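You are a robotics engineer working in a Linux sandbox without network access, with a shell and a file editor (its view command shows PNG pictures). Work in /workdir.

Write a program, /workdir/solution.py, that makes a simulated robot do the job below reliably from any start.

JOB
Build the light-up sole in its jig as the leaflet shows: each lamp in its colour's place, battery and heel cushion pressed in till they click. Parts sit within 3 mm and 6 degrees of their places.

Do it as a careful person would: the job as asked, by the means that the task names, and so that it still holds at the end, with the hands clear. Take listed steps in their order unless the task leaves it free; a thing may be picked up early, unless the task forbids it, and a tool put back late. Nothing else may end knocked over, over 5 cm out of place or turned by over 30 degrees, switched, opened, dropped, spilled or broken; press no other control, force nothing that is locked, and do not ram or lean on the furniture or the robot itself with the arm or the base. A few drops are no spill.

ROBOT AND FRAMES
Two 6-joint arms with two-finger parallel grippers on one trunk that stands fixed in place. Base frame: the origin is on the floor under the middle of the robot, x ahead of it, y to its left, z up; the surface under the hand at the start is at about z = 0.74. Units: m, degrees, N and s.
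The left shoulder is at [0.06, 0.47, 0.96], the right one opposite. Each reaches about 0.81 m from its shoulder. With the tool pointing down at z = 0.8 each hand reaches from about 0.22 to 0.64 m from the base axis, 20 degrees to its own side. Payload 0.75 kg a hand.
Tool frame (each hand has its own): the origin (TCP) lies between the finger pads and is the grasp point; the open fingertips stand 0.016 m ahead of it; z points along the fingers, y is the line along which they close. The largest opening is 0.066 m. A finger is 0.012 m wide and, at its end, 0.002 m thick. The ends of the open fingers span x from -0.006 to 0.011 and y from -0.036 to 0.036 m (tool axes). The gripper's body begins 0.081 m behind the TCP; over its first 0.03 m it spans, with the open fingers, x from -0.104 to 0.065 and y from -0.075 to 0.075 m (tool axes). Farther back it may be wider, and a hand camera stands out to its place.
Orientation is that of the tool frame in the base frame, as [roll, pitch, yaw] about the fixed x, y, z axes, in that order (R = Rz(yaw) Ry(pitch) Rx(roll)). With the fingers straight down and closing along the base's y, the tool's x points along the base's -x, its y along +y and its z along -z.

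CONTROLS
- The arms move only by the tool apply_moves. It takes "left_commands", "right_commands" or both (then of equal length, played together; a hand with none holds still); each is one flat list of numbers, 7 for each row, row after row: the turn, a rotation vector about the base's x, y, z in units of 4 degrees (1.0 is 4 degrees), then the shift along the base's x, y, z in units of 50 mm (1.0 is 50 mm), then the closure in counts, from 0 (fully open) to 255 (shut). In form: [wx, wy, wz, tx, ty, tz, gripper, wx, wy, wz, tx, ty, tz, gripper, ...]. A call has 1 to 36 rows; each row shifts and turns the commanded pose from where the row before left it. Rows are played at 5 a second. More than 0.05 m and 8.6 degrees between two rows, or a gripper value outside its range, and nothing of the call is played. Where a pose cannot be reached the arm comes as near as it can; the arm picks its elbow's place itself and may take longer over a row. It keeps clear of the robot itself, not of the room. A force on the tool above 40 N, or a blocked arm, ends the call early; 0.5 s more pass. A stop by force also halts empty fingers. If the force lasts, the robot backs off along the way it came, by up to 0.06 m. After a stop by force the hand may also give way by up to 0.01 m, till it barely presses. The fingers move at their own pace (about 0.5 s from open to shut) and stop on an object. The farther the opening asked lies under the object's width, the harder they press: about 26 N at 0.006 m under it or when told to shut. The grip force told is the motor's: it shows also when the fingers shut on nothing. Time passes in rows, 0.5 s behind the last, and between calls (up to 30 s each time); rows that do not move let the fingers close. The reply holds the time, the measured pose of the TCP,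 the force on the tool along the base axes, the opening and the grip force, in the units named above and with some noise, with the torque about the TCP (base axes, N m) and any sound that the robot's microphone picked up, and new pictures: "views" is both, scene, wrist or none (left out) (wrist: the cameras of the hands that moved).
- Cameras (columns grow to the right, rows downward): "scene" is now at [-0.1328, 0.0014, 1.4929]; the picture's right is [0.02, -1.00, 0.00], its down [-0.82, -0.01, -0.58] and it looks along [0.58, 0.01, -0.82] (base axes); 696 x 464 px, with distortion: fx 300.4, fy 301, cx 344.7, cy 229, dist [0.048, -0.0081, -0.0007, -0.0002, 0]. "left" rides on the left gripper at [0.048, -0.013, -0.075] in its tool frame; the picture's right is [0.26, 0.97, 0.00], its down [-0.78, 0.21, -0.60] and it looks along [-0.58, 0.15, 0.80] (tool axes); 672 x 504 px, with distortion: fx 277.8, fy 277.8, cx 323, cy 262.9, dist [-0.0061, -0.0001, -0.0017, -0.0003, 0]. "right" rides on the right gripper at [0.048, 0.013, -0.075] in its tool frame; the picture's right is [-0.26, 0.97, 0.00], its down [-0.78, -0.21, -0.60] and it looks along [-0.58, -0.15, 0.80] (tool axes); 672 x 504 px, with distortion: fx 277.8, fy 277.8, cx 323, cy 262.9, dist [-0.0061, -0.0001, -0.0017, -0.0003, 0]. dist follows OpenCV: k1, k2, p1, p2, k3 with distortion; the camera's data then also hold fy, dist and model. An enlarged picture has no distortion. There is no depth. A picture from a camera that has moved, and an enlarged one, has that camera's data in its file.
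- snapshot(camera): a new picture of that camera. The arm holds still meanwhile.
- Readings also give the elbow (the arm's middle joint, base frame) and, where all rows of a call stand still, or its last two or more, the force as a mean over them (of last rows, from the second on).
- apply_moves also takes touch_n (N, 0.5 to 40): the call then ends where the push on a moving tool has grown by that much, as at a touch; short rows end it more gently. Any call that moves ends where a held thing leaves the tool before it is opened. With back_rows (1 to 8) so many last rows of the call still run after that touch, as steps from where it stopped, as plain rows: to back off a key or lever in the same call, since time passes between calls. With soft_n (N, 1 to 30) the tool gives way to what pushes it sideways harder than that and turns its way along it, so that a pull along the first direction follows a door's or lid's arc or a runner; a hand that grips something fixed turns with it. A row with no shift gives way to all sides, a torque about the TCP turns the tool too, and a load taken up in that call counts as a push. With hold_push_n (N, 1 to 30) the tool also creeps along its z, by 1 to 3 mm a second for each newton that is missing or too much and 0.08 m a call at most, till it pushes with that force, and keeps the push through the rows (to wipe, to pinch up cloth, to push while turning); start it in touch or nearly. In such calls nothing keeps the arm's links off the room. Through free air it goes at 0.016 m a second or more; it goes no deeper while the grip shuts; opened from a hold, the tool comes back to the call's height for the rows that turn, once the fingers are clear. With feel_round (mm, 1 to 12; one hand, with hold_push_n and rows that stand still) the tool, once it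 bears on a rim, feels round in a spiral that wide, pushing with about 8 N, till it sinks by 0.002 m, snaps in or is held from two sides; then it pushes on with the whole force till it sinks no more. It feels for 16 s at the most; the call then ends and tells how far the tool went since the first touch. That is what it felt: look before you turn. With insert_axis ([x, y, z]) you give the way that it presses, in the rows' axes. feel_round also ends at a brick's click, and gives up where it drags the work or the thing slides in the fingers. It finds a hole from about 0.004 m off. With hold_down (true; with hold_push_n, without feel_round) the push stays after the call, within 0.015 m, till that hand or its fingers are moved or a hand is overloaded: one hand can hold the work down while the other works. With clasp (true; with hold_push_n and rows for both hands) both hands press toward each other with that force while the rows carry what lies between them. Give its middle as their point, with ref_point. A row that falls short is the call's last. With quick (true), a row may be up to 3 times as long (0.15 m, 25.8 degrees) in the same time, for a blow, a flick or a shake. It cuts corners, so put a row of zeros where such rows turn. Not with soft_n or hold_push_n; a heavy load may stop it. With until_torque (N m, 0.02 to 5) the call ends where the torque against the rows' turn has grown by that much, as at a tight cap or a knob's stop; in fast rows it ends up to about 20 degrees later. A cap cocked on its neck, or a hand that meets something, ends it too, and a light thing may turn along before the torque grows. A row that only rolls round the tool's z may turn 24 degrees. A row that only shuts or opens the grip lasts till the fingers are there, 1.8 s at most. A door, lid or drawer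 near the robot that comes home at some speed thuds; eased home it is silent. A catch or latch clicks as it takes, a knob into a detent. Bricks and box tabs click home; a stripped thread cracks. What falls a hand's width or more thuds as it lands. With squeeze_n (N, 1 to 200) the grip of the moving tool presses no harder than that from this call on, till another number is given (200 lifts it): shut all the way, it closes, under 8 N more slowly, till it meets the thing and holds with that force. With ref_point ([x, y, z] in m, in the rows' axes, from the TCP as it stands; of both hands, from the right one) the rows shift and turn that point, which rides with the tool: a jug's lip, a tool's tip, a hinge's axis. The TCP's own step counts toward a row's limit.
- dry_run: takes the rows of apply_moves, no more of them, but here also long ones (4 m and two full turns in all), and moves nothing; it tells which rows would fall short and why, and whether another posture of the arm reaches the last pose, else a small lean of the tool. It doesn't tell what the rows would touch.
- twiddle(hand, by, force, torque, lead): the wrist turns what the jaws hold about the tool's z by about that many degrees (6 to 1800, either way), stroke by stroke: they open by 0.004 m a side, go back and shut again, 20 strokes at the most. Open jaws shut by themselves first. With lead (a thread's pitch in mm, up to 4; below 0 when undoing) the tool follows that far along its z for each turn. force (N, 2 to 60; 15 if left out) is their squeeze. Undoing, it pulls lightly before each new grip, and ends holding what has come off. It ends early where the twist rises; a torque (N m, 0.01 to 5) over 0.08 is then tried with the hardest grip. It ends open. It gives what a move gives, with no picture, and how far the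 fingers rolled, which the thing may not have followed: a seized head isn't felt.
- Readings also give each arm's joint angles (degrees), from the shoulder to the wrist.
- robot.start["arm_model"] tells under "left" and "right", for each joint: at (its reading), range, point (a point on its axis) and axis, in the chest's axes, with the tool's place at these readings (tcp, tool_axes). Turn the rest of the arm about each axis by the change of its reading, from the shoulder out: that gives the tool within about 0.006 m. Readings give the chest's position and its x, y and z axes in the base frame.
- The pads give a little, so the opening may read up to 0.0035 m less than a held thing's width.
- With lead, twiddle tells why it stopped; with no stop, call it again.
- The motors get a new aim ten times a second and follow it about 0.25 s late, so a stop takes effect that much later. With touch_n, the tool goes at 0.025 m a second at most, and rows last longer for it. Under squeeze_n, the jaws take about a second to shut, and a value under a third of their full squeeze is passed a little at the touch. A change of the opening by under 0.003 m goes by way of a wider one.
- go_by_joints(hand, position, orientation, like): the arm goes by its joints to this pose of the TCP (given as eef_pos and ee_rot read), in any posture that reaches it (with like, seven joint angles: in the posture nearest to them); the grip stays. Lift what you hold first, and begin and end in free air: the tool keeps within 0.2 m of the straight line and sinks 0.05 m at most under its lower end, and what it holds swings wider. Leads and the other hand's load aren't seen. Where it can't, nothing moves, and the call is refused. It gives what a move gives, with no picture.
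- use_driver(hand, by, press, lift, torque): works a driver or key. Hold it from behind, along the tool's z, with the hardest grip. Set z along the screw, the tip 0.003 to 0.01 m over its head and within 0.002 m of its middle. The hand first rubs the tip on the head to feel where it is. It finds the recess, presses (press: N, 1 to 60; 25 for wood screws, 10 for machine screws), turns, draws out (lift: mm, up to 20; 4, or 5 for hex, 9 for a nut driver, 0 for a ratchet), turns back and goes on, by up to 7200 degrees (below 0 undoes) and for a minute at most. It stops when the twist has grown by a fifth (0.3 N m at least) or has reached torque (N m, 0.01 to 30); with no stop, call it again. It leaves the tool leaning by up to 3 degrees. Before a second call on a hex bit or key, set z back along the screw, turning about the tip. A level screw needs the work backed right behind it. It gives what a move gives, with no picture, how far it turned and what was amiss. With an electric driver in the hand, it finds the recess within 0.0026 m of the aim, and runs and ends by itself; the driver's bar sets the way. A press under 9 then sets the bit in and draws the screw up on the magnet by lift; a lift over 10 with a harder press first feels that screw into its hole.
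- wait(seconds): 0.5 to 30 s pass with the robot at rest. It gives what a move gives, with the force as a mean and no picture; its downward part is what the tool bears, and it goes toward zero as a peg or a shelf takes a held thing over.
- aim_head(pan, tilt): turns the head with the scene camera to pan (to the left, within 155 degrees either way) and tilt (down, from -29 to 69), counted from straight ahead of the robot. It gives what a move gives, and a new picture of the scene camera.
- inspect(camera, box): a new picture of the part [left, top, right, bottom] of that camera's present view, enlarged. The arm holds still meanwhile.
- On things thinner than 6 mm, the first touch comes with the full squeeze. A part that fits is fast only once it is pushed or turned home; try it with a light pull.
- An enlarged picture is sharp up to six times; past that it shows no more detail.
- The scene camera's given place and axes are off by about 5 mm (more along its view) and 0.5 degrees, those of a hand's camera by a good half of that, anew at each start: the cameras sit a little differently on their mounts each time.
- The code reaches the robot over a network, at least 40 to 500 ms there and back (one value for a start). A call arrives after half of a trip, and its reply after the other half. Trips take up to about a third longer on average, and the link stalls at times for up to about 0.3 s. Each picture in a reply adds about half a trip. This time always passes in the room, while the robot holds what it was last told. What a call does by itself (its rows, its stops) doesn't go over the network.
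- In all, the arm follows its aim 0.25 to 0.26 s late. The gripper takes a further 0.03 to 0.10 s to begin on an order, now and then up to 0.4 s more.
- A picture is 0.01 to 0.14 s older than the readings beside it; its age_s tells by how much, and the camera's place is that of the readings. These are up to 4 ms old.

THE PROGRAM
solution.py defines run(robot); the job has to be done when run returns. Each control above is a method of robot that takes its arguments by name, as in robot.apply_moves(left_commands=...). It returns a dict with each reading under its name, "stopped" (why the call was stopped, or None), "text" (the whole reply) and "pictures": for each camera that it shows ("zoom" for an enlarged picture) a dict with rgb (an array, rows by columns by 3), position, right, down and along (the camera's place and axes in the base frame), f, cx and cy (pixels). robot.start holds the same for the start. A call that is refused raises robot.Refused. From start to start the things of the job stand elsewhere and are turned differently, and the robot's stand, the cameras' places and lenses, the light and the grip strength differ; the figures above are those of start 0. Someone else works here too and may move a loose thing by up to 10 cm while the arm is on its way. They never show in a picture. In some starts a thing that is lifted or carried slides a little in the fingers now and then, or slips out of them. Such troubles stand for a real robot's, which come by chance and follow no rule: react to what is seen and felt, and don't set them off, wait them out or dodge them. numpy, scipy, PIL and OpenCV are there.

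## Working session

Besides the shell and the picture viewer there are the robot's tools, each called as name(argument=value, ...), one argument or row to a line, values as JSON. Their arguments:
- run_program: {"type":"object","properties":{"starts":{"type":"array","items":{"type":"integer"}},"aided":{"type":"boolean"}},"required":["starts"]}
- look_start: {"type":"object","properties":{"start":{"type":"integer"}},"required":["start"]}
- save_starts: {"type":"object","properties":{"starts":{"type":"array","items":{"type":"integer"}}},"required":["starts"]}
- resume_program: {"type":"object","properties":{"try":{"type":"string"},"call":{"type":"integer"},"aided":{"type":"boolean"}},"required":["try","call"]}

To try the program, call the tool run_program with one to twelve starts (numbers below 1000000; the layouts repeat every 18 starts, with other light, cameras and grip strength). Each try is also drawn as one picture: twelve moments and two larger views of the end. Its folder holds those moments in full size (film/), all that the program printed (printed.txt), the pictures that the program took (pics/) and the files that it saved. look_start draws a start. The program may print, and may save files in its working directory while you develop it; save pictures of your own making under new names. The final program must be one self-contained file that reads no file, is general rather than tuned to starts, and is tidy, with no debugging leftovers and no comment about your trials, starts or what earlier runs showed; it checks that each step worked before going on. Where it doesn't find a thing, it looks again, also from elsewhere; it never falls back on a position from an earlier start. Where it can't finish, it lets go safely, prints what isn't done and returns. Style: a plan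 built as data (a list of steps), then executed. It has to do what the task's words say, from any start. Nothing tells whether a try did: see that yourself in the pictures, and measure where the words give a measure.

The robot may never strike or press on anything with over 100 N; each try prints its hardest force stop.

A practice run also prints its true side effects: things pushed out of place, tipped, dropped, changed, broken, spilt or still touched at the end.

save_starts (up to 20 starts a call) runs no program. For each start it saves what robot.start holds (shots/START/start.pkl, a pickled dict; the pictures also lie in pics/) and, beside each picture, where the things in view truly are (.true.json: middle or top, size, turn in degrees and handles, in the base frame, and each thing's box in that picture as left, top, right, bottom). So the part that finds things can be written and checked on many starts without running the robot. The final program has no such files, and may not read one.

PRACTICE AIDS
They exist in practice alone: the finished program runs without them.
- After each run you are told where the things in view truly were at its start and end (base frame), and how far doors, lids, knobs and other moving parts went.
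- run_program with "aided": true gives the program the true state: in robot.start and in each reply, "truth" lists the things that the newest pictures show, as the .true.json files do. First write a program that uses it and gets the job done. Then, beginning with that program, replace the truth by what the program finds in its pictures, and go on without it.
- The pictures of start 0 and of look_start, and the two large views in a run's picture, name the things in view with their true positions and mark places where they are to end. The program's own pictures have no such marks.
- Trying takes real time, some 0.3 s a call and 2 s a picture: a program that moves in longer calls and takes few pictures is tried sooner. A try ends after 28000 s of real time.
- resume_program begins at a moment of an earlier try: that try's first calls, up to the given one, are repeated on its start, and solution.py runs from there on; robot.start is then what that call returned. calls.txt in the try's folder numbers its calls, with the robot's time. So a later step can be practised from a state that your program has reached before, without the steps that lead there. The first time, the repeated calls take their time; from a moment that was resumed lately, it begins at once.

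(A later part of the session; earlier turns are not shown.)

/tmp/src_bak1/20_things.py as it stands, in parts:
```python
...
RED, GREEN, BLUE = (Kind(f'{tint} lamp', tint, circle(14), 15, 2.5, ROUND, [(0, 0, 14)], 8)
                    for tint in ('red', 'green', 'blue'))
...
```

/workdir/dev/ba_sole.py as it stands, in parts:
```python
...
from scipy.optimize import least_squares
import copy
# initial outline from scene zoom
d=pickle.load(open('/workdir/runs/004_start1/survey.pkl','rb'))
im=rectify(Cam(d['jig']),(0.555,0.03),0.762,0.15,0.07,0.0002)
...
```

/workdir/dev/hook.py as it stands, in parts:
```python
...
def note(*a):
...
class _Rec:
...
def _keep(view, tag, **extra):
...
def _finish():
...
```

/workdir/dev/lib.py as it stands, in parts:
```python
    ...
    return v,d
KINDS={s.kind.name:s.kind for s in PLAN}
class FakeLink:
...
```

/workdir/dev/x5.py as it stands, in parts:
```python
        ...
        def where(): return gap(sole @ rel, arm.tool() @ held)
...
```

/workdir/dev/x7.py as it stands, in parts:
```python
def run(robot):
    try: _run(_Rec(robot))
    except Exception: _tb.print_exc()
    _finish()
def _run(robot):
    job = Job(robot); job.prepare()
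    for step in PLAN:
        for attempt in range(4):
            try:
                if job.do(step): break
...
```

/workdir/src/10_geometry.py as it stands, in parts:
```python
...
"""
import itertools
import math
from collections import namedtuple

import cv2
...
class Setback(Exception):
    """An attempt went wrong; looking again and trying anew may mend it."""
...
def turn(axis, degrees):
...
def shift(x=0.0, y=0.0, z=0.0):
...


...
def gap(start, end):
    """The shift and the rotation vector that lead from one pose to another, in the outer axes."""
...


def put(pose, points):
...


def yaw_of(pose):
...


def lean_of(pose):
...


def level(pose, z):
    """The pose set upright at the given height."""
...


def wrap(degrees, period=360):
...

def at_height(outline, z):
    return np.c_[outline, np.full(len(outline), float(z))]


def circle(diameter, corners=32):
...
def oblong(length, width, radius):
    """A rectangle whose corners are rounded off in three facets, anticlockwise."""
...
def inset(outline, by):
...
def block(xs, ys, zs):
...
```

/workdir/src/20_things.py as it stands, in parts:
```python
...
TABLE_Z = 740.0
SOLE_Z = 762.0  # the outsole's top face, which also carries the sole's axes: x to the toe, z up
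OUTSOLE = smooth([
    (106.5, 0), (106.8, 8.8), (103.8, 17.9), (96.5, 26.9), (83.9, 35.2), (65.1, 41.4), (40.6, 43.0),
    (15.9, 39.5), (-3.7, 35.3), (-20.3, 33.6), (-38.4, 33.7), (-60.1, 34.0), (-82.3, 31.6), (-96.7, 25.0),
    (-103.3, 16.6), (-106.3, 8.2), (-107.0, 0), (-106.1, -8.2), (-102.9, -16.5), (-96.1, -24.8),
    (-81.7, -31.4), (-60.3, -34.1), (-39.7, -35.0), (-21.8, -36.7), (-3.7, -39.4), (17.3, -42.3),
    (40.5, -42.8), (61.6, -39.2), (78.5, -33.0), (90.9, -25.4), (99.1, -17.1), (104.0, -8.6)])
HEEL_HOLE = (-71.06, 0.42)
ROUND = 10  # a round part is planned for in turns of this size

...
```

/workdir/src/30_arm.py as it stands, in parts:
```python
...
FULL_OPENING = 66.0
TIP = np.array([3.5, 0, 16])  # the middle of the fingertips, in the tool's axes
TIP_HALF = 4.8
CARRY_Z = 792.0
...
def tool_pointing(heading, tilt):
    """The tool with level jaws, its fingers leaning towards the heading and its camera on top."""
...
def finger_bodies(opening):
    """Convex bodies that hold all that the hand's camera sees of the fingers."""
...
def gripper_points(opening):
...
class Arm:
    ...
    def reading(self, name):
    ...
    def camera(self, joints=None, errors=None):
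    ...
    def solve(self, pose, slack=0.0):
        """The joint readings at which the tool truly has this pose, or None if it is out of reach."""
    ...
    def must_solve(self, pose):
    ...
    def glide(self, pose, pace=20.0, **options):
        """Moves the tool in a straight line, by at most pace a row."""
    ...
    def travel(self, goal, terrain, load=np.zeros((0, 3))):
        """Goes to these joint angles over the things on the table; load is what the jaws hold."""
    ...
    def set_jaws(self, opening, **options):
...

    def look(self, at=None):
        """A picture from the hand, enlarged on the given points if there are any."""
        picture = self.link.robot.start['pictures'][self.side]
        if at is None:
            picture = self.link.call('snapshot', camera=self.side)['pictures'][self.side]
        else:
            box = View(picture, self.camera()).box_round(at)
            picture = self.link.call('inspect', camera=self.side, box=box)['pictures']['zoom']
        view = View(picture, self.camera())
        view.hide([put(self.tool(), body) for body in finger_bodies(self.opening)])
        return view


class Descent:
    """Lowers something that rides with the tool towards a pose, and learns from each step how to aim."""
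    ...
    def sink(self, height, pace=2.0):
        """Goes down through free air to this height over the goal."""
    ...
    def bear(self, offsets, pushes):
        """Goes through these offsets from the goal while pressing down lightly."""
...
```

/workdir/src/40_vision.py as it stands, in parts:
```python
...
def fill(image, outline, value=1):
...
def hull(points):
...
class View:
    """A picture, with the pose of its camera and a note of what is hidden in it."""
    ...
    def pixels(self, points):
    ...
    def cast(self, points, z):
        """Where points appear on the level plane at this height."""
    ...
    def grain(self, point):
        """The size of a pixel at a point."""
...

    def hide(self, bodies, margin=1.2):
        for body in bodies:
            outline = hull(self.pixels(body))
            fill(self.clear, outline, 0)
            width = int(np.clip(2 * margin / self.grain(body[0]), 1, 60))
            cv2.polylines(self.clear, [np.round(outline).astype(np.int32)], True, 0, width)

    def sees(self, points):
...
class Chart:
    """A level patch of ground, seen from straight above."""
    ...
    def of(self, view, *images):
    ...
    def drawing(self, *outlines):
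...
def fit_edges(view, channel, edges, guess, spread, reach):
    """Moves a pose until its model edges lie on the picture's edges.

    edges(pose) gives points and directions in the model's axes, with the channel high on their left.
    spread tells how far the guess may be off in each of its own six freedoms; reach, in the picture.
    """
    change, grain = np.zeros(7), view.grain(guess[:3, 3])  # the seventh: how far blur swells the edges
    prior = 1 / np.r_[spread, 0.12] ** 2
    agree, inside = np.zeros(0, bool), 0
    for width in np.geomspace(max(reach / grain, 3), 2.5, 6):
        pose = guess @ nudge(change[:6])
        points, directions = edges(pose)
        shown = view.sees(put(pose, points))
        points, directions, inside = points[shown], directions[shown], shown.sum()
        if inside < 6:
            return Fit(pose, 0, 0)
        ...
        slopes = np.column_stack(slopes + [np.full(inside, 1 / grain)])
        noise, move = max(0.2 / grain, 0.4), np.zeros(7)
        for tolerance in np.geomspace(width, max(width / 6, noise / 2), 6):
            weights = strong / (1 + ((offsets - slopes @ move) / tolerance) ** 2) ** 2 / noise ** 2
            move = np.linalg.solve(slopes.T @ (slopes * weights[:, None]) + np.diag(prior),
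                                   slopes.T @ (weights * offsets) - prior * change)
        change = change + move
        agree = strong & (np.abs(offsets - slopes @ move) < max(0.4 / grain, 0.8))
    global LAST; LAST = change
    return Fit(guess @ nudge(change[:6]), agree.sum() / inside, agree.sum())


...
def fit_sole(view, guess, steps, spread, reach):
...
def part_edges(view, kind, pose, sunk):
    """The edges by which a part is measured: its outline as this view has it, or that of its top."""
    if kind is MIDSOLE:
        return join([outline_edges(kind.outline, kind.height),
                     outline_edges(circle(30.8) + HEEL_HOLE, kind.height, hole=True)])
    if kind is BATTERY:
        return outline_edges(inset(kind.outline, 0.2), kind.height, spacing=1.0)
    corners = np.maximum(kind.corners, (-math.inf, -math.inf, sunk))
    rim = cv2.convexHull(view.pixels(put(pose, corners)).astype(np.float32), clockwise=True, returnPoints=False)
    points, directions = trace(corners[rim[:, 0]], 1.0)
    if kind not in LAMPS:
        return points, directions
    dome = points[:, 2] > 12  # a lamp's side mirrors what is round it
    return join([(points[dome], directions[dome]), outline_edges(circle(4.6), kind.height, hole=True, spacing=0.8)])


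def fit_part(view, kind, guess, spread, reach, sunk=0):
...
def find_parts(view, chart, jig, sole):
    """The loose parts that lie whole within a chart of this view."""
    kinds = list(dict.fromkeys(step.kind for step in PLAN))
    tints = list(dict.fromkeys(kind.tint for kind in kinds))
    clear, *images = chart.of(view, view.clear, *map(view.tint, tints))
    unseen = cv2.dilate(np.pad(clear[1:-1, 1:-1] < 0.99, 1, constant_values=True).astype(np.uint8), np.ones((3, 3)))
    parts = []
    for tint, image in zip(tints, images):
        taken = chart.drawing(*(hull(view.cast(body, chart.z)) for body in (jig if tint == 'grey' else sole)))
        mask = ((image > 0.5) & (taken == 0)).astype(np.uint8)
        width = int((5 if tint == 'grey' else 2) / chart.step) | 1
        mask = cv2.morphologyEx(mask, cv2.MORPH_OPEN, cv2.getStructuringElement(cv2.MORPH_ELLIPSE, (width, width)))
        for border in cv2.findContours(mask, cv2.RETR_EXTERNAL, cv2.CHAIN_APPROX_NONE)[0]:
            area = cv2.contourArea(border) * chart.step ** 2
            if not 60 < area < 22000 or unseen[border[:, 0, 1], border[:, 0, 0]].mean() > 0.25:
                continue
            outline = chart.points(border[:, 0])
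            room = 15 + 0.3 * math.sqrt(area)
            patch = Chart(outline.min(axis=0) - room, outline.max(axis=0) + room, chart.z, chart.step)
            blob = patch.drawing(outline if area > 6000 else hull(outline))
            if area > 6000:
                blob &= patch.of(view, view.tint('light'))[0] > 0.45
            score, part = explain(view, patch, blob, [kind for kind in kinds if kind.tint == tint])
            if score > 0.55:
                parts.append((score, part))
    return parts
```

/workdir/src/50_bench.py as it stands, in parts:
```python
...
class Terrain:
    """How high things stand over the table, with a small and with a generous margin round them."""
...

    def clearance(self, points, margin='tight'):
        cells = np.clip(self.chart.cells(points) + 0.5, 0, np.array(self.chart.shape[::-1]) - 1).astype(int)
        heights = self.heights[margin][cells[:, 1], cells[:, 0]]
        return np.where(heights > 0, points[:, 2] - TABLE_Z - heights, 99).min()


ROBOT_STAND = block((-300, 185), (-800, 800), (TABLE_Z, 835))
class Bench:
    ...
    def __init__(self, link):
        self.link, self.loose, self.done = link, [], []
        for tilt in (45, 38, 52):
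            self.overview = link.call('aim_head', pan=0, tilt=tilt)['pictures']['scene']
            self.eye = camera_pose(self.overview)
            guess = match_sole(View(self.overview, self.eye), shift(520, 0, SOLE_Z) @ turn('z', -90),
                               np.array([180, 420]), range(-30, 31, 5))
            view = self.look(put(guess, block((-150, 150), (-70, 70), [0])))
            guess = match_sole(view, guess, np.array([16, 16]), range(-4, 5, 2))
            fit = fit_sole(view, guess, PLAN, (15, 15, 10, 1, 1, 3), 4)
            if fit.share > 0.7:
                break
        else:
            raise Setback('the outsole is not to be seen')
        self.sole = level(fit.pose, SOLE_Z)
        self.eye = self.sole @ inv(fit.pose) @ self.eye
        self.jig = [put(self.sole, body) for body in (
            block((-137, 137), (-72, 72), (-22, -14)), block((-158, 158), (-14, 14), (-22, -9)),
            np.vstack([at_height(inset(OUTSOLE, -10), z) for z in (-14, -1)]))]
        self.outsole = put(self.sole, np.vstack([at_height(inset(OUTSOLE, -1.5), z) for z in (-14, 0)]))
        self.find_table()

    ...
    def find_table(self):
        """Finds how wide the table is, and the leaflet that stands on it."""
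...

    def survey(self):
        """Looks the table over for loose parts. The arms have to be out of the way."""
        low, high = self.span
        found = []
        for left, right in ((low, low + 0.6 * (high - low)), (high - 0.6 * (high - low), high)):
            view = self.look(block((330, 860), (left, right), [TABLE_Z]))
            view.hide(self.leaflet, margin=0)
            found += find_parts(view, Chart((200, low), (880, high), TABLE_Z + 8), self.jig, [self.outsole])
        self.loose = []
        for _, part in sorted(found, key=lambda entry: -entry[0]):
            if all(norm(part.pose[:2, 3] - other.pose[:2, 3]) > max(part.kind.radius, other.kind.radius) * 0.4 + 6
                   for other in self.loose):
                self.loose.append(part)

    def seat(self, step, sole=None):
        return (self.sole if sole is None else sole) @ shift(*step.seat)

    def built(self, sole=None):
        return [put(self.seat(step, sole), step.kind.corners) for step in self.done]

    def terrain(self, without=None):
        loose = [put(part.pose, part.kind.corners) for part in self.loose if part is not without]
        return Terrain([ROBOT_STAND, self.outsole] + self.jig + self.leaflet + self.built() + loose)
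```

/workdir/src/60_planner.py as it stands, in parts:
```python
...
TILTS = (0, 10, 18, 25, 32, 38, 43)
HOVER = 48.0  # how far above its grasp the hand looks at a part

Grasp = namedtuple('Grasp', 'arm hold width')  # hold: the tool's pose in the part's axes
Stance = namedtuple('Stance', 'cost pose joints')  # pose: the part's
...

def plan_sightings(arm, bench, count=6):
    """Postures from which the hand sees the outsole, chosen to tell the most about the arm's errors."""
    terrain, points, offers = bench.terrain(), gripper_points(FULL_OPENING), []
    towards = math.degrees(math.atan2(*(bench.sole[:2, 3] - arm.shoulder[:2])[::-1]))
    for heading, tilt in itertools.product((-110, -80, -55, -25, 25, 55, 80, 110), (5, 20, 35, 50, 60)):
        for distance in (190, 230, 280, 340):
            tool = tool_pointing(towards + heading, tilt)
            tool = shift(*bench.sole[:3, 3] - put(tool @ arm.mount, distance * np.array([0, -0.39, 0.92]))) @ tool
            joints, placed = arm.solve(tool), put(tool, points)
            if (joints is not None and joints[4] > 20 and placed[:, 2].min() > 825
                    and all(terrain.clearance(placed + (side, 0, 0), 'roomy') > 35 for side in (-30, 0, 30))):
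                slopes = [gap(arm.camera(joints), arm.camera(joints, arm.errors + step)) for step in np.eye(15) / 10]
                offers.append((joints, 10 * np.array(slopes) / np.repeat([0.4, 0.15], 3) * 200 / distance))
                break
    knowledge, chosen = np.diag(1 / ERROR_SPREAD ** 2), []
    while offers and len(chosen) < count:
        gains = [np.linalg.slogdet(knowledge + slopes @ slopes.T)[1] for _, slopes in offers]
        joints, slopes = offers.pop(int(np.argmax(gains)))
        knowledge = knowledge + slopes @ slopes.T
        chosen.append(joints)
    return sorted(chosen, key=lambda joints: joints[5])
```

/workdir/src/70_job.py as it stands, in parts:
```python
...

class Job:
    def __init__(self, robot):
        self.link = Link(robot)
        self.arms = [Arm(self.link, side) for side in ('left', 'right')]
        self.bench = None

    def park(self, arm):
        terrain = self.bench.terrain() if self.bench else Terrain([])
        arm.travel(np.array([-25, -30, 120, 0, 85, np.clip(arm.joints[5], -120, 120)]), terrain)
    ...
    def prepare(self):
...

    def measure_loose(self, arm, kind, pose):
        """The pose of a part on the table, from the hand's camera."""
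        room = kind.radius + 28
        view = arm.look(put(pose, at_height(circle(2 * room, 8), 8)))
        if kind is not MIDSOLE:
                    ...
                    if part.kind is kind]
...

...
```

View /tmp/a.png

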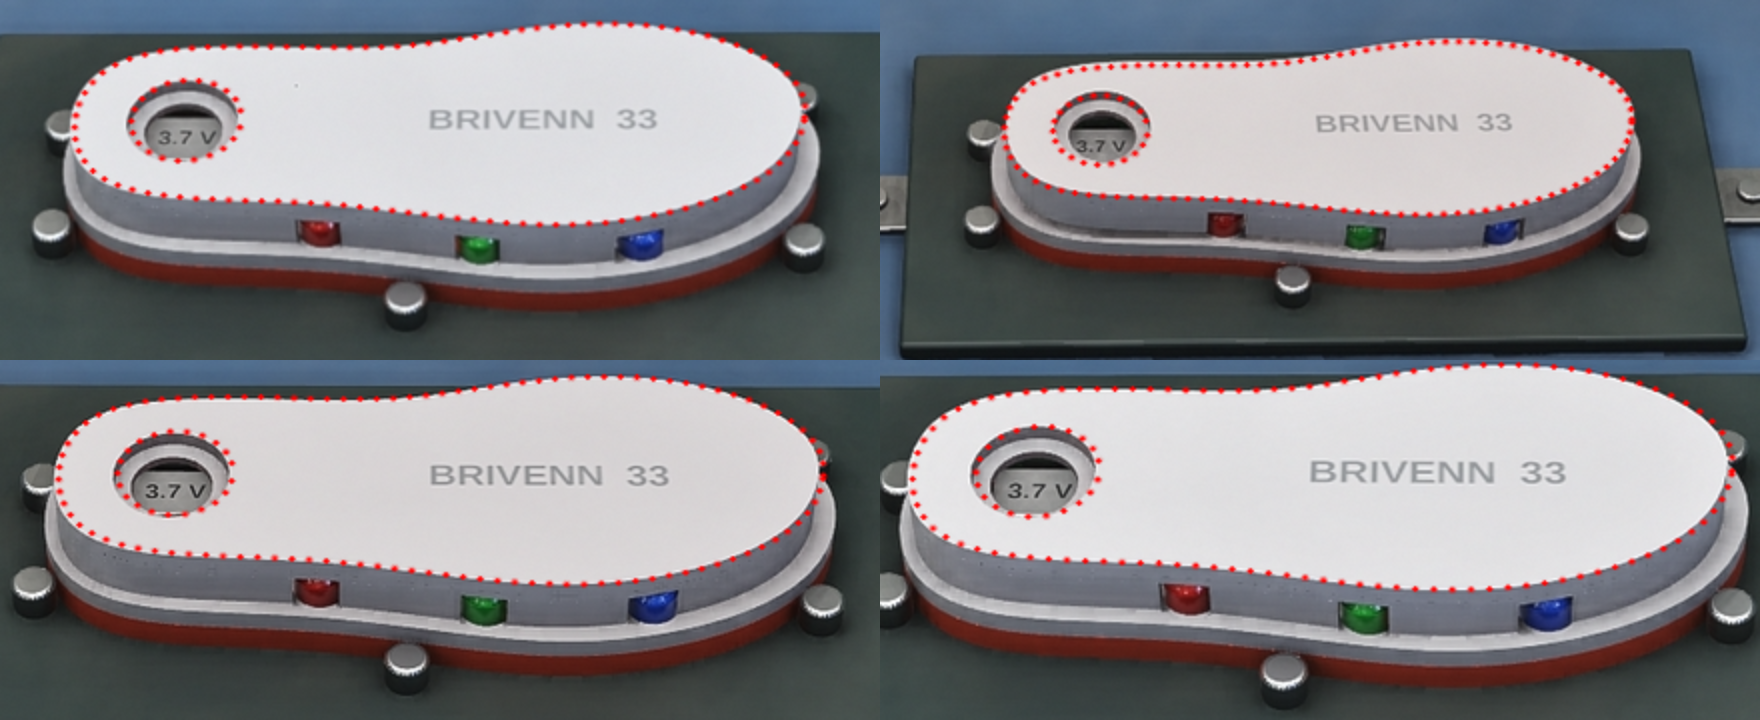

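```bash
cd /workdir; cp -r src /tmp/src_v1; python3 - <<'E'
def sub(f,a,b):
    s=open(f).read(); assert s.count(a)==1,(f,a,s.count(a)); open(f,'w').write(s.replace(a,b))
def cut(f,a,b,new):
    s=open(f).read(); i=s.index(a); j=s.index(b,i) if b else len(s); open(f,'w').write(s[:i]+new+s[j:])
sub('src/10_geometry.py','from collections import namedtuple\n','from collections import Counter, namedtuple\nfrom dataclasses import dataclass\n')
cut('src/20_things.py','ROUND = 10',None,'''JIG_PINS = [(-110, -18.5), (-110, 20), (-9.5, -44.5), (-9.5, 42), (101.5, -24), (102, 31)]
ROUND = 10  # a round part is planned for in turns of this size

# Where the jaws may take a part: the place, the way the fingers lean, the width, how far down they reach.
Grip = namedtuple('Grip', 'x y heading width depth')


class Kind:
    """A sort of part: an upright prism with a bevelled top edge, its origin in the middle of its foot.

    repeat is a turn after which it looks the same. Its spare grips serve only to move it to a better place.
    """

    def __init__(self, name, tint, outline, height, bevel, repeat, grips, spare_grips=()):
        self.name, self.tint, self.outline, self.height = name, tint, outline, height
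        self.repeat, self.grips = repeat, grips
        self.spare_grips = [*spare_grips, *(grip._replace(depth=min(grip.depth, 5.5)) for grip in grips)]
        self.top = at_height(inset(outline, bevel), height)
        self.corners = np.vstack([at_height(outline, 0), at_height(outline, height - bevel), self.top])
        self.radius = norm(outline, axis=1).max()

    def alike(self, pose):
        return [pose @ turn('z', yaw) for yaw in range(0, 360, self.repeat)]

    def above(self, height):
        """The corners of what shows of the part when it is sunk in up to this height."""
        return np.maximum(self.corners, (-math.inf, -math.inf, height))


def box_kind(name, tint, length, width, height, radius, bevel, depth):
    grips = [Grip(0, 0, 0, width, depth), Grip(0, 0, 90, length, depth)]
    return Kind(name, tint, oblong(length, width, radius), height, bevel, 180, grips)


def round_kind(name, tint, diameter, height, bevel, depth):
    return Kind(name, tint, circle(diameter), height, bevel, ROUND, [Grip(0, 0, 0, diameter, depth)])


def ring_grip(bearing, side):
    """A grip with one finger in the midsole's heel hole."""
    x, y, _ = put(shift(*HEEL_HOLE) @ turn('z', bearing), (19.5, 2.5 * side, 0))
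    return Grip(x, y, bearing + 90 * side, 21, 8)


MODULE = box_kind('flasher module', 'green', 42, 34, 10, radius=5, bevel=0.6, depth=5.5)
STIFFENER = box_kind('stiffener', 'grey', 58, 15, 14, radius=3, bevel=0.6, depth=8)
PAD = box_kind('forefoot pad', 'yellow', 48, 30, 14, radius=12, bevel=1, depth=8)
BATTERY = box_kind('battery', 'grey', 24, 16, 11, radius=2, bevel=0.6, depth=6)
CUSHION = round_kind('heel cushion', 'red', 30.2, 10, bevel=2, depth=6)
LAMPS = RED, GREEN, BLUE = [round_kind(f'{tint} lamp', tint, 14, 15, bevel=2.5, depth=9.5)
                            for tint in ('red', 'green', 'blue')]
MIDSOLE = Kind('midsole', 'grey', inset(OUTSOLE, 4.9), 17, 0, 360,
               [Grip(x, 0, heading, 58.5, 12) for x in (-48, -58) for heading in (0, 180)],
               [ring_grip(bearing, side) for bearing in range(90, 271, 30) for side in (-1, 1)])

Part = namedtuple('Part', 'kind pose')


@dataclass(frozen=True, eq=False)
class Step:
    kind: Kind
    seat: tuple  # where the part's foot belongs, in the sole's axes
    rim: float = 0  # the height at which it begins to go in
    mouth: np.ndarray = None  # the outline of its pocket in the outsole
    base: Kind = None  # the part that it clicks into

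    @property
    def depth(self):
        return self.rim - self.seat[2]


LAMP_MOUTH = circle(14.5)
PLAN = [
    Step(MODULE, (*HEEL_HOLE, -6), mouth=oblong(42.7, 34.7, 5.4)),
    Step(STIFFENER, (-11.16, -0.55, -6), mouth=oblong(58.7, 15.8, 3.4)),
    Step(PAD, (57.78, 1.46, -6), mouth=oblong(48.8, 30.8, 12.4)),
    Step(BATTERY, (*HEEL_HOLE, -1.8), rim=4, base=MODULE),
    Step(BLUE, (-32.13, 22.61, -6), mouth=LAMP_MOUTH),
    Step(RED, (11.83, 27.38, -6), mouth=LAMP_MOUTH),
    Step(GREEN, (55.81, 31.67, -6), mouth=LAMP_MOUTH),
    Step(RED, (-32.16, -24.61, -6), mouth=LAMP_MOUTH),
    Step(GREEN, (11.81, -30.68, -6), mouth=LAMP_MOUTH),
    Step(BLUE, (55.78, -29.41, -6), mouth=LAMP_MOUTH),
    Step(MIDSOLE, (-0.5, 0, 0), rim=9),
    Step(CUSHION, (-71.56, 0.42, 12.5), rim=17, base=MIDSOLE),
]
KINDS = list(dict.fromkeys(step.kind for step in PLAN))
''')
V='src/40_vision.py'
sub(V,"    corners = np.maximum(kind.corners, (-math.inf, -math.inf, sunk))\n","    corners = kind.above(sunk)\n")
sub(V,"    global LAST; LAST = change\n","")
sub(V,"np.r_[spread, 0.12]","np.r_[spread, 0.15]")
sub(V,'''    def hide(self, bodies, margin=1.2):
        for body in bodies:
            outline = hull(self.pixels(body))
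            fill(self.clear, outline, 0)
            width = int(np.clip(2 * margin / self.grain(body[0]), 1, 60))
            cv2.polylines(self.clear, [np.round(outline).astype(np.int32)], True, 0, width)
''','''    def without(self, bodies, margin=1.2):
        """The same view, with all that these convex bodies cover marked as hidden."""
        view = copy.copy(self)
        view.clear = self.clear.copy()
        for body in bodies:
            outline = hull(self.pixels(body))
            fill(view.clear, outline, 0)
            width = int(np.clip(2 * margin / self.grain(body[0]), 1, 60))
            cv2.polylines(view.clear, [np.round(outline).astype(np.int32)], True, 0, width)
        return view
''')
sub('src/10_geometry.py','import itertools\n','import copy\nimport itertools\n')
sub('src/30_arm.py','''        view = View(picture, self.camera())
        view.hide([put(self.tool(), body) for body in finger_bodies(self.opening)])
        return view
''','''        return View(picture, self.camera()).without(put(self.tool(), body) for body in finger_bodies(self.opening))
''')
sub(V,'''    kinds = list(dict.fromkeys(step.kind for step in PLAN))
    tints = list(dict.fromkeys(kind.tint for kind in kinds))
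''','''    tints = list(dict.fromkeys(kind.tint for kind in KINDS))
''')
sub(V,"[kind for kind in kinds if kind.tint == tint]","[kind for kind in KINDS if kind.tint == tint]")
sub(V,'''        mask = ((image > 0.5) & (taken == 0)).astype(np.uint8)
''','''        taken = cv2.dilate(taken, np.ones((int(5 / chart.step) | 1,) * 2))
        mask = ((image > 0.5) & (taken == 0)).astype(np.uint8)
''')
open(V,'a').write('''

def find_newcomer(view, earlier, kind, middle):
    """The pose of a part that lies near the jig now and did not in an earlier view, or None."""
    reach = np.array([85, 165]) + 2 * kind.radius
    chart = Chart(middle[:2] - reach, middle[:2] + reach, SOLE_Z)
    now, before = (np.dstack(chart.of(seen, *cv2.split(cv2.GaussianBlur(seen.rgb, (0, 0), 1)))) for seen in (view, earlier))
    before *= np.median(now, axis=(0, 1)) / np.median(before, axis=(0, 1))
    changed = np.clip(np.abs(now - before).max(axis=2) / (0.2 * before.max(axis=2) + 12) - 0.4, 0, 1)
    changed = cv2.morphologyEx(changed, cv2.MORPH_OPEN, np.ones((3, 3)))
    room = kind.radius + kind.height + 8
    stencil, best = Chart(middle[:2] - room, middle[:2] + room, SOLE_Z), (0.35, None)
    for yaw in range(0, kind.repeat, 10 if kind.repeat == ROUND else 4):
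        pose = shift(*middle[:2], SOLE_Z) @ turn('z', yaw)
        layers = [view.cast(put(pose, at_height(kind.outline, z)), SOLE_Z) for z in np.linspace(0, kind.height, 5)]
        cover = stencil.drawing(*layers)
        inner, outer = cover - cv2.erode(cover, np.ones((11, 11))), cv2.dilate(cover, np.ones((11, 11))) - cover
        pattern = (inner / inner.sum() - outer / outer.sum()).astype(np.float32)
        _, score, _, corner = cv2.minMaxLoc(cv2.matchTemplate(changed, pattern, cv2.TM_CCORR))
        if score > best[0]:
            best = score, shift(*chart.points(corner) - stencil.low) @ pose
    note('newcomer', kind.name, best[0])
    return best[1]
''')
B='src/50_bench.py'
sub(B,'''    def clearance(self, points, margin='tight'):
        cells = np.clip(self.chart.cells(points) + 0.5, 0, np.array(self.chart.shape[::-1]) - 1).astype(int)
        heights = self.heights[margin][cells[:, 1], cells[:, 0]]
        return np.where(heights > 0, points[:, 2] - TABLE_Z - heights, 99).min()
''','''    def under(self, points, margin='tight'):
        cells = np.clip(self.chart.cells(points) + 0.5, 0, np.array(self.chart.shape[::-1]) - 1).astype(int)
        return TABLE_Z + self.heights[margin][cells[:, 1], cells[:, 0]]

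    def clearance(self, points, margin='tight'):
        """How far the points stay above the things on the table."""
        ground = self.under(points, margin)
        return np.where(ground > TABLE_Z, points[:, 2] - ground, 99).min()
''')
cut(B,"        self.jig = [put(","    def look(self",'''        plates = [block((-134.5, 134.5), (-65, 65), (-22, -14)), block((-156, 156), (-13, 13), (-22, -19))]
        bolts = [block((x - 5, x + 5), (-5, 5), (-22, -15)) for x in (-145.5, 145.5)]
        pins = [block((x - 5.5, x + 5.5), (y - 5.5, y + 5.5), (-14, -5)) for x, y in JIG_PINS]
        self.outsole = put(self.sole, np.vstack([at_height(inset(OUTSOLE, -1), z) for z in (-14, 0)]))
        self.jig = [put(self.sole, body) for body in plates + bolts + pins] + [self.outsole]
        self.frame = put(self.sole, block((-165, 165), (-70, 70), [0]))
        self.close_up = self.in_order = self.look(self.frame)  # now, and when the last step was done
        self.find_table()

''')
cut(B,"    def survey(self):",None,'''    def survey(self):
        """Looks over the table and the sole. The arms have to be out of the way."""
        low, high = self.span
        found = []
        for left, right in ((low, low + 0.6 * (high - low)), (high - 0.6 * (high - low), high)):
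            found += self.parts_in(self.look(block((330, 860), (left, right), [TABLE_Z])))
        self.loose = []
        self.take_note(found)
        self.close_up = self.look(self.frame)
        view = self.close_up.without(self.built(self.done + self.to_do()[:1]))
        fit = fit_sole(view, self.sole, self.to_do(), (2, 2, 0.01, 0.01, 0.01, 1.5), 2.5)
        if fit.share > 0.8:
            self.sole = level(fit.pose, SOLE_Z)
        if any(part.kind is MIDSOLE for part in self.loose):
            self.done = [step for step in self.done if self.rise_of(step, sure=0.25)[2] < 3]

    def parts_in(self, view):
        chart = Chart((200, self.span[0]), (880, self.span[1]), TABLE_Z + 8)
        found = find_parts(view.without(self.leaflet, margin=0), chart, self.jig + self.built(self.done),
                           [self.outsole] + self.built(self.done))
        return [(score, self.settled(part, view)) for score, part in found]

    def take_note(self, found):
        for _, part in sorted(found, key=lambda entry: -entry[0]):
            if all(norm(part.pose[:2, 3] - other.pose[:2, 3]) > max(part.kind.radius, other.kind.radius) * 0.4 + 6
                   for other in self.loose):
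                self.loose.append(part)

    def settled(self, part, view):
        """The part, slid along the line of sight till it rests on the table, the jig or the sole."""
        heights = np.arange(790, TABLE_Z - 1, -1)
        feet = np.array([[*view.cast(part.pose[:3, 3], z), z] for z in heights])
        foot = feet[np.argmax(Terrain(self.jig + self.built(self.done)).under(feet) >= heights)]
        return Part(part.kind, shift(*foot - part.pose[:3, 3]) @ part.pose)

    def rise_of(self, step, sure=0.45):
        """The highest point of a part that is in its opening, seen from its seat's top; else infinite."""
        kind, seat = step.kind, self.seat(step)
        lean = 0.5 if kind in LAMPS else 3
        fit = fit_part(self.close_up, kind, seat, (0.7, 0.3, 4, lean, lean, 1), 3, step.depth)
        top = put(inv(seat) @ fit.pose, kind.top)
        moved = top - kind.top
        note('rise', kind.name, fit.share, moved[:, 2].min(), moved[:, 2].max(), norm(moved[:, :2], axis=1).max())
        if fit.share < sure or moved[:, 2].min() < -2.5 or norm(moved[:, :2], axis=1).max() > 2.5:
            return np.full(3, math.inf)
        return top[top[:, 2].argmax()] - (0, 0, kind.height)

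    def add_stray(self, kind):
        """Looks on the jig and the sole for a part of this kind, if one is not accounted for."""
        if sum(part.kind is kind for part in self.loose) < sum(step.kind is kind for step in self.to_do()):
            pose = find_newcomer(self.close_up, self.in_order, kind, self.sole[:3, 3])
            if pose is not None:
                self.take_note([(0, self.settled(Part(kind, pose), self.close_up))])

    def accept(self, step):
        self.done.append(step)
        self.in_order = self.close_up

    def to_do(self):
        return [step for step in PLAN if step not in self.done]

    def seat(self, step):
        return self.sole @ shift(*step.seat)

    def built(self, steps):
        return [put(self.seat(step), step.kind.above(step.depth)) for step in steps]

    def terrain(self, without=None):
        loose = [put(part.pose, part.kind.corners) for part in self.loose if part is not without]
        return Terrain([ROBOT_STAND] + self.jig + self.leaflet + self.built(self.done) + loose)
''')
P='src/60_planner.py'
cut(P,"Grasp = namedtuple","def plan_sightings",'''# hold: the tool's pose in the part's axes. opening: that of the jaws as they go round the part.
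Grasp = namedtuple('Grasp', 'cost arm hold grip opening')
Stance = namedtuple('Stance', 'cost pose joints')  # pose: the part's
Carry = namedtuple('Carry', 'cost grasp start end to_seat')


def tip_down(heading, tilt):
    """The tool with the lowest corner of its fingertips at the origin's height, and close beside it."""
    anchor = TIP - (0.8 * TIP_HALF * min(tilt / 20, 1), 0, 0)
    tool = tool_pointing(heading, tilt) @ shift(*-anchor)
    return shift(z=-put(tool, TIP - (TIP_HALF, 0, 0))[2]) @ tool


def grasps_of(kind, grips, plays, arms):
    return [Grasp(((tilt - 25) / 22) ** 2 + abs(grip.x) / 60 + (grip.width > 52) + (play < 10), arm,
                  shift(grip.x, grip.y, kind.height - grip.depth) @ tip_down(grip.heading, tilt),
                  grip, min(grip.width + play, FULL_OPENING))
            for arm in arms for grip in grips for play in plays for tilt in TILTS]


def stances(arm, hold, poses, terrain, opening):
    """Those poses of a part at which this hold is within reach and clear of other things, best first."""
    points, found = gripper_points(opening), []
    for pose in poses:
        tool = pose @ hold
        joints = arm.solve(tool)
        if joints is None or arm.solve(shift(z=HOVER) @ tool) is None:
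            continue
        placed = put(tool, points)
        if terrain.clearance(placed) < 0.5 or placed[:, 2].min() < TABLE_Z + 1:
            continue
        strain = np.array([(joints[1] - 62) / 6, (abs(joints[3]) - 60) / 50, (30 - joints[4]) / 15,
                           (abs(joints[5]) - 158) / 12])
        crowding = np.clip(1 - terrain.clearance(placed, 'roomy') / 4, 0, 2)
        found.append(Stance((np.maximum(strain, 0) ** 2).sum() + crowding, pose, joints))
    return sorted(found, key=lambda stance: stance.cost)


def cheapest(options):
    return min(filter(None, options), key=lambda option: option.cost, default=None)


def pair_up(grasp, starts, ends, to_seat):
    return cheapest(Carry(grasp.cost + start.cost + end.cost + abs(start.joints[5] - end.joints[5]) / 250,
                          grasp, start.pose, end.pose, to_seat) for start in starts for end in ends)


def best_few(options, count=4):
    """Of pairs of a grasp and its stances, the cheapest few for each arm."""
    options = sorted((option for option in options if option[1]), key=lambda option: option[0].cost + option[1][0].cost)
    return [option for side in ('left', 'right') for option in [o for o in options if o[0].arm.side == side][:count]]


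def free_spots(kind, terrain):
    """Places near the robot where a part may be put down."""
    footprint = at_height(inset(kind.outline, -14), 0)
    footprint = np.vstack([footprint * (scale, scale, 1) for scale in (0.2, 0.5, 0.75, 1)])
    for x, y, yaw in itertools.product(range(300, 526, 45), range(-390, 411, 50),
                                       range(0, kind.repeat, 30 if kind.repeat == 360 else 45)):
        spot = shift(x, y, TABLE_Z) @ turn('z', yaw)
        ground = put(spot, footprint)
        if terrain.clearance(ground, 'roomy') > 0 and ground[:, 0].min() > 235:
            yield spot


def plan_carry(bench, arms, step, part):
    """How to take a part to its seat, or else to a free spot from which a hand can do so; or None."""
    kind, terrain = part.kind, bench.terrain(without=part)

    def at(grasp, poses, opening=None):
        return stances(grasp.arm, grasp.hold, poses, terrain, opening or grasp.opening)

    grasps = grasps_of(kind, kind.grips, [13], arms)
    depth = step.depth if kind is MIDSOLE else min(step.depth, kind.height - kind.grips[0].depth - 1)
    seats = kind.alike(bench.seat(step) @ shift(z=step.depth - depth))[:1 if kind is BATTERY else None]
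    takers = [(grasp, at(grasp, kind.alike(part.pose))) for grasp in grasps]
    setters = [(grasp, at(grasp, seats, grasp.grip.width + 5)) for grasp in grasps]
    best = None
    if part.pose[2, 3] == TABLE_Z:
        best = cheapest(pair_up(grasp, starts, ends, True) for (grasp, starts), (_, ends) in zip(takers, setters))
    if best and best.cost < 6:
        return best
    takers = best_few(takers) or best_few((grasp, at(grasp, kind.alike(part.pose)))
                                          for grasp in grasps_of(kind, kind.spare_grips, [13, 7], arms))
    setters, limit = best_few(setters), best.cost - 3 if best else math.inf
    for spot in free_spots(kind, terrain):
        poses = kind.alike(spot)[::3 if kind.repeat == ROUND else 1]
        first = cheapest(pair_up(grasp, starts, at(grasp, poses), False) for grasp, starts in takers)
        if first and first.cost < limit:
            second = cheapest(pair_up(grasp, at(grasp, poses), ends, True) for grasp, ends in setters)
            total = first.cost + (second.cost if second else 20 + spot[0, 3] / 50)
            total += norm(spot[:2, 3] - part.pose[:2, 3]) / 600
            if total < limit:
                best, limit = first._replace(cost=total), total
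    return best


def plan_press(bench, arms, point):
    """The arm, and the pose of its tool, that best set the shut fingertips on a point."""
    terrain, offers = bench.terrain(), []
    poses = [shift(*point) @ turn('z', yaw) for yaw in range(0, 360, ROUND)]
    for arm, tilt in itertools.product(arms, TILTS):
        for stance in stances(arm, shift(z=3) @ tip_down(0, tilt), poses, terrain, 0)[:1]:
            offers.append((stance.cost + (tilt / 30) ** 2, arm, stance.pose @ tip_down(0, tilt)))
    if not offers:
        raise Setback('no hand can reach to press')
    return min(offers, key=lambda offer: offer[0])[1:]


''')
J='src/70_job.py'
cut(J,"    def measure_loose",None,'''    # ---- taking and putting down

    def measure_loose(self, arm, kind, pose):
        """The pose of a loose part, from the hand's camera."""
        room = kind.radius + 28
        view = arm.look(put(pose, at_height(circle(2 * room, 8), 8)))
        flat = pose[2, 3] == TABLE_Z
        if kind is MIDSOLE:
            fit = fit_part(view, kind, pose, (8, 8, 1, 0.3, 0.3, 8) if flat else (10, 10, 10, 5, 5, 8), 6)
            fit = fit_part(view, kind, fit.pose, (3, 3, 1, 1, 1, 3), 3)
            note('loose', kind.name, fit.share, fit.count, gap(pose, fit.pose))
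            if fit.share < 0.6:
                raise Setback('the midsole is no longer where it was')
            return level(fit.pose, TABLE_Z) if flat and lean_of(fit.pose) < 1.2 else fit.pose
        if not flat:
            fit = fit_part(view, kind, pose, (6, 6, 1, 1, 1, 10), 6)
            centres = [put(seen, (0, 0, kind.height / 2)) for seen in (pose, fit.pose)]
            centre = crossing((self.bench.eye[:3, 3], centres[0]), (view.pose[:3, 3], centres[1]))
            note('stray', kind.name, fit.share, fit.count, gap(pose, fit.pose), centre - centres[0])
            return shift(*centre - centres[1]) @ fit.pose if fit.share > 0.25 else pose
        chart = Chart(pose[:2, 3] - room - 15, pose[:2, 3] + room + 15, TABLE_Z + 8, step=0.5)
        near = [part.pose for _, part in find_parts(view, chart, self.bench.jig, [self.bench.outsole])
                if part.kind is kind]
        if not near:
            raise Setback(f'the {kind.name} is no longer where it was')
        found = min(near, key=lambda other: norm(other[:2, 3] - pose[:2, 3]))
        twist = 0 if kind.repeat == ROUND else wrap(yaw_of(found) - yaw_of(pose), kind.repeat)
        guess = shift(*found[:3, 3]) @ turn('z', yaw_of(pose) + twist)
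        fit = fit_part(view, kind, guess, (8, 8, 1, 0.3, 0.3, 8), 3)
        note('loose', kind.name, fit.share, fit.count, gap(guess, fit.pose), gap(pose, fit.pose)[[0, 1, 5]])
        if fit.share < 0.4:
            raise Setback(f'the {kind.name} does not look as it should')
        if norm(fit.pose[:2, 3] - pose[:2, 3]) > 12 or abs(twist) > 15:
            raise Setback(f'the {kind.name} has been moved')
        return level(fit.pose, TABLE_Z)

    def measure_held(self, arm, kind, held, view, doubt):
        """The pose of the held part in the tool's axes, or None if it is not about where it was."""
        fit = fit_part(view, kind, arm.tool() @ held, (doubt, doubt, 0.2, 0.4, 0.4, 3), doubt)
        note('held', fit.share, fit.count, gap(held, inv(arm.tool()) @ fit.pose))
        return inv(arm.tool()) @ fit.pose if fit.share > 0.3 else None

    def pick(self, part, carry):
        """Takes a part up. Returns its pose in the tool's axes."""
        kind, (_, arm, hold, grip, opening) = part.kind, carry.grasp
        arm.closure = 255 * (1 - opening / FULL_OPENING)
        arm.travel(arm.must_solve(shift(z=HOVER) @ carry.start @ hold), self.bench.terrain(without=part))
        pose = self.measure_loose(arm, kind, carry.start)
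        descent, play = Descent(arm, inv(hold), pose), (opening - grip.width) / 2
        for _ in range(5):
            descent.rise(grip.depth + 9)
            if not any(norm(descent.sink(grip.depth + over)[:2]) < max(play / 3, 1.5) for over in (5, 4, 3.5, 3)):
                continue
            for height in (3, 1, 0, -0.5, -1):
                miss = descent.sink(height)
                if miss[2] < 0.9:
                    break
            if -1.6 < miss[2] < 0.9 and norm(miss[:2]) < 2.2:
                break
        else:
            raise Setback(f'the fingers do not get round the {kind.name}')
        arm.set_jaws(0)
        note('grip', kind.name, grip.width, arm.opening, arm.reading('grasp_force'))
        if not -6 < arm.opening - grip.width < 4:
            arm.set_jaws(opening)
            raise Setback(f'the jaws missed the {kind.name}')
        held = inv(arm.tool()) @ pose
        held[1, 3] = inv(hold)[1, 3]
        view = arm.look(put(pose, at_height(circle(2 * kind.radius + 50, 8), 8)))
        seen = self.measure_held(arm, kind, held, view, 2.5)
        return held if seen is None else seen

    def bring(self, grasp, kind, held, pose, terrain):
        """Lifts the held part and takes it to a place above this pose."""
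        arm = grasp.arm
        load = put(held, kind.corners)
        arm.glide(shift(z=max(CARRY_Z + 2 - put(arm.tool(), load)[:, 2].min(), 12)) @ arm.tool())
        arm.travel(arm.must_solve(shift(z=max(CARRY_Z + 1 - pose[2, 3], 14)) @ pose @ grasp.hold), terrain, load)
        if arm.opening < grasp.grip.width - 6:
            raise Setback(f'the {kind.name} has slipped out of the fingers')

    def lay_down(self, grasp, kind, held, pose, terrain):
        arm = grasp.arm
        self.bring(grasp, kind, held, pose, terrain)
        descent = Descent(arm, held, pose)
        descent.rise(12)
        descent.sink(4)
        descent.bear([(0, 0, z) for z in (2, 0, -1, -1)], (0, 0, 0.5, 1.5))
        arm.set_jaws(grasp.opening)

    # ---- setting in

    def sight(self, arm, step, held):
        """Measures the held part and, in the same picture, what it is to go into.

        Returns the part's pose in the tool's axes, and the pose of the sole.
        """
        bench, kind = self.bench, step.kind
        view = arm.look(put(bench.seat(step), at_height(circle(max(130, 2.4 * kind.radius), 8), 8)))
        _keep(view, 'hover', held=held, tool=arm.tool(), kind=kind.name, sole=bench.sole, done=len(bench.done))
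        seen = self.measure_held(arm, kind, held, view, 2)
        if seen is None or norm(seen[:3, 3] - held[:3, 3]) > 2:
            raise Setback(f'the {kind.name} has slid in the fingers')
        view = view.without([put(arm.tool() @ seen, kind.corners)])
        if step.base:
            base = next(other for other in PLAN if other.kind is step.base)
            fit = fit_part(view, base.kind, bench.seat(base), (3, 3, 0.7, 0.3, 0.3, 2), 2.5, base.depth)
            sole = fit.pose @ inv(shift(*base.seat))
        else:
            fit = fit_sole(view.without(bench.built(bench.done)), bench.sole, bench.to_do(), (3, 3, 1, 0.4, 0.4, 1), 3)
            sole = fit.pose
        note('base', fit.share, fit.count, gap(bench.seat(step), sole @ shift(*step.seat)))
        return seen, sole if fit.share > 0.6 else bench.sole

    def set_in(self, step, carry, held):
        """Finds the opening with the held part, and lets go of it there."""
        arm, kind = carry.grasp.arm, step.kind
        mouth = level(inv(self.bench.sole) @ carry.end, step.rim)
        room = put(inv(held), TIP - (TIP_HALF, 0, 0))[2]
        depth = step.depth if kind is MIDSOLE else min(step.depth, room)
        aside = shift(x={MIDSOLE: -75, CUSHION: -42}.get(kind, 0))
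        for _ in range(2):
            arm.glide(shift(z=11) @ aside @ self.bench.sole @ mouth @ inv(held))
            held, sole = self.sight(arm, step, held)
            descent = Descent(arm, held, sole @ mouth)
            if aside[0, 3]:
                descent.rise(10)
            for height in (6, 4, 3, 2.5):
                descent.sink(height)
            miss = descent.bear([(0, 0, z) for z in (1.5, 0.5, -0.5, -1, -1, -1)], (0, 0, 0, 0.5, 1, 1.5))
            for radius in (0.8, 1, 1.2, 1.5, 1.8, 2.2):
                before = miss[2]
                if before < 0.7 - depth:
                    break
                descent.trim[[0, 1, 5]] -= 0.5 * miss[[0, 1, 5]]
                miss = descent.bear(list(at_height(circle(2 * radius, 6), -1)) + [(0, 0, -1)], 1.5)
                if before - 0.3 < miss[2] < -0.55 * depth:
                    break
            note('SET', kind.name, depth, miss)
            if miss[2] < -0.55 * depth:
                arm.set_jaws(carry.grasp.grip.width + 5)
                return
            descent.rise(11, pace=5)
        raise Setback(f'the {kind.name} does not go in')

    def fetch(self, step):
        """Takes a part of the step's kind to its seat, or to a place from which that can be done."""
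        bench, kind = self.bench, step.kind
        bench.add_stray(kind)
        if not any(part.kind is kind for part in bench.loose):
            self.search(kind)
        plans = [(plan_carry(bench, self.arms, step, part), part) for part in bench.loose if part.kind is kind]
        plans = [(carry, part) for carry, part in plans if carry]
        if not plans:
            raise Setback(f'no {kind.name} is to be seen within reach')
        carry, part = min(plans, key=lambda plan: (plan[1].pose[2, 3] == TABLE_Z, plan[0].cost))
        grasp, terrain = carry.grasp, bench.terrain(without=part)
        note('PLAN', kind.name, grasp.arm.side, carry.to_seat, carry.cost, grasp.grip.width, 'tilt', 180 - lean_of(grasp.hold), grasp.grip.depth, grasp.opening, part.pose[:3, 3], grasp.arm.solve(carry.start @ grasp.hold), grasp.arm.solve(carry.end @ grasp.hold))
        held = self.pick(part, carry)
        try:
            if carry.to_seat:
                self.bring(grasp, kind, held, carry.end, terrain)
                self.set_in(step, carry, held)
            else:
                self.lay_down(grasp, kind, held, carry.end, terrain)
        except Setback as setback:
            if grasp.arm.opening < grasp.grip.width - 6 or 'left the tool' in str(setback):
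                raise
            print(f'Putting it back: {setback}')
            self.lay_down(grasp, kind, held, carry.start, terrain)

    def press(self, step, rise):
        """Presses a part that is in its opening home with the shut fingertips, harder and harder."""
        kind = step.kind
        along = np.clip(0.4 * rise[0], -40, 40) if kind.radius > 25 else 0
        point = put(self.bench.seat(step), (along, 0, kind.height))
        arm, tool = plan_press(self.bench, self.arms, point)
        note('PRESS', kind.name, arm.side, rise, 180 - lean_of(tool))
        arm.closure = 255
        arm.travel(arm.must_solve(shift(z=32) @ tool), self.bench.terrain())
        descent, clicks = Descent(arm, inv(tool) @ shift(*point), shift(*point)), self.link.clicks
        descent.rise(16)
        for height in (11, 9, 7):
            descent.sink(height)
        descent.bear([(0, 0, z) for z in (5, 3.5, 2, 1, 0)], 0)
        for push in (1, 2.5, 4, 6, 8, 10) if step.base else (1, 2, 3):
            clicked = self.link.clicks > clicks
            descent.bear([(0, 0, 0)] * 2 if step.base else at_height(circle(3, 6), 0), push)
            if clicked:
                break
        descent.rise(32)

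    def search(self, kind):
        """Looks for a part with the hands' cameras, from high over the table."""
        for arm in self.arms:
            for waist in (60, 35, 10):
                arm.travel(np.array([waist, 10, 85, 0, 65, 0]), self.bench.terrain())
                self.bench.take_note(entry for entry in self.bench.parts_in(arm.look()) if entry[1].kind is kind)
            self.park(arm)
            if any(part.kind is kind for part in self.bench.loose):
                return

    def withdraw(self):
        """Takes both hands, open, out of the way."""
        for arm in self.arms:
            if arm.joints[1] > -20:
                if arm.closure == 255 and arm.opening > 3:
                    arm.set_jaws(arm.opening + 8)
                arm.glide(shift(z=max(15, 815 - arm.tool()[2, 3])) @ arm.tool())
                self.park(arm)

    # ---- the plan

    def advance(self):
        """Checks the first open step and does the next thing that it needs. Returns False to give up."""
        bench = self.bench
        bench.survey()
        step = bench.to_do()[0]
        rise = bench.rise_of(step)
        _keep(bench.close_up, 'check', sole=bench.sole, done=len(bench.done))
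        if rise[2] < SEATED and (not step.base or step in self.clicked or self.presses[step] >= 2):
            bench.accept(step)
            note('DONE', step.kind.name)
            return True
        self.attempts[step] += 1
        if self.attempts[step] > ATTEMPTS:
            return False
        clicks = self.link.clicks
        try:
            if rise[2] < 0.85 * step.depth and self.presses[step] < 2:
                self.presses[step] += 1
                self.press(step, rise)
            else:
                self.presses[step] = 0
                self.clicked.discard(step)
                self.fetch(step)
        except Setback as setback:
            note('SETBACK', setback)
        if self.link.clicks > clicks:
            self.clicked.add(step)
        self.withdraw()
        return True
''')
sub(J,'''        self.bench = None

''','''        self.bench = None
        self.attempts, self.presses, self.clicked = Counter(), Counter(), set()

''')
sub(J,'class Job:','''ATTEMPTS = 8  # for each step
SEATED = 1.8  # how far above its seat a part may seem to be


class Job:''')
sub('src/10_geometry.py','def at_height(','''def crossing(first, second):
    """The point of the second line that is nearest to the first; each is given by two points."""
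    ways = np.column_stack([first[1] - first[0], second[0] - second[1]])
    return second[0] - ways[:, 1] * np.linalg.lstsq(ways, second[0] - first[0], rcond=None)[0][1]


def at_height(''')
open('dev/x7.py','w').write('''def run(robot):
    try: _run(_Rec(robot))
    except Exception: _tb.print_exc()
    _finish()
def _run(robot):
    job = Job(robot); job.prepare()
    while job.bench.to_do() and job.advance(): pass
    print('NOT DONE' if job.bench.to_do() else 'ALL DONE', [s.kind.name for s in job.bench.to_do()], dict((k.kind.name, v) for k, v in job.attempts.items() if v > 2))
''')
s=open('dev/lib.py').read().replace("KINDS={s.kind.name:s.kind for s in PLAN}","BYNAME={s.kind.name:s.kind for s in PLAN}\ndef note(*a): pass"); open('dev/lib.py','w').write(s)
E
python3 dev/build.py dev/hook.py dev/x7.py; cat shots/8/pics/*scene*.true.json | head -c 900; ls shots/8 shots/8/pics
```

```text
1485 lines
{"time_s": 0.0, "things": [{"name": "flasher module", "centre": [0.584, 0.233, 0.745], "size": [0.042, 0.034, 0.01], "yaw": -11.0, "tilt": 0, "foot_top_z": [0.74, 0.75], "box": [219, 173, 233, 186]}, {"name": "sole stiffener", "centre": [0.638, 0.247, 0.747], "size": [0.058, 0.015, 0.014], "yaw": 89.0, "tilt": 0, "foot_top_z": [0.74, 0.754], "box": [210, 162, 229, 170]}, {"name": "forefoot pad", "centre": [0.439, 0.154, 0.747], "size": [0.048, 0.03, 0.014], "yaw": 161.0, "tilt": 0, "foot_top_z": [0.74, 0.754], "box": [246, 207, 260, 223]}, {"name": "lamp capsule", "centre": [0.635, 0.071, 0.747], "size": [0.014, 0.014, 0.015], "yaw": -128.0, "tilt": 0, "foot_top_z": [0.74, 0.755], "box": [277, 157, 283, 163]}, {"name": "lamp capsule", "centre": [0.329, 0.043, 0.747], "size": [0.014, 0.014, 0.015], "yaw": 136.0, "tilt": 0, "foot_top_z": [0.74, 0.755], "box": [294, 240, 300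, 247]}, {"name"shots/8:
pics
start.pkl

shots/8/pics:
000_left.json
000_left.png
000_left.true.json
000_right.json
000_right.png
000_right.true.json
000_scene.json
000_scene.png
000_scene.true.json
```

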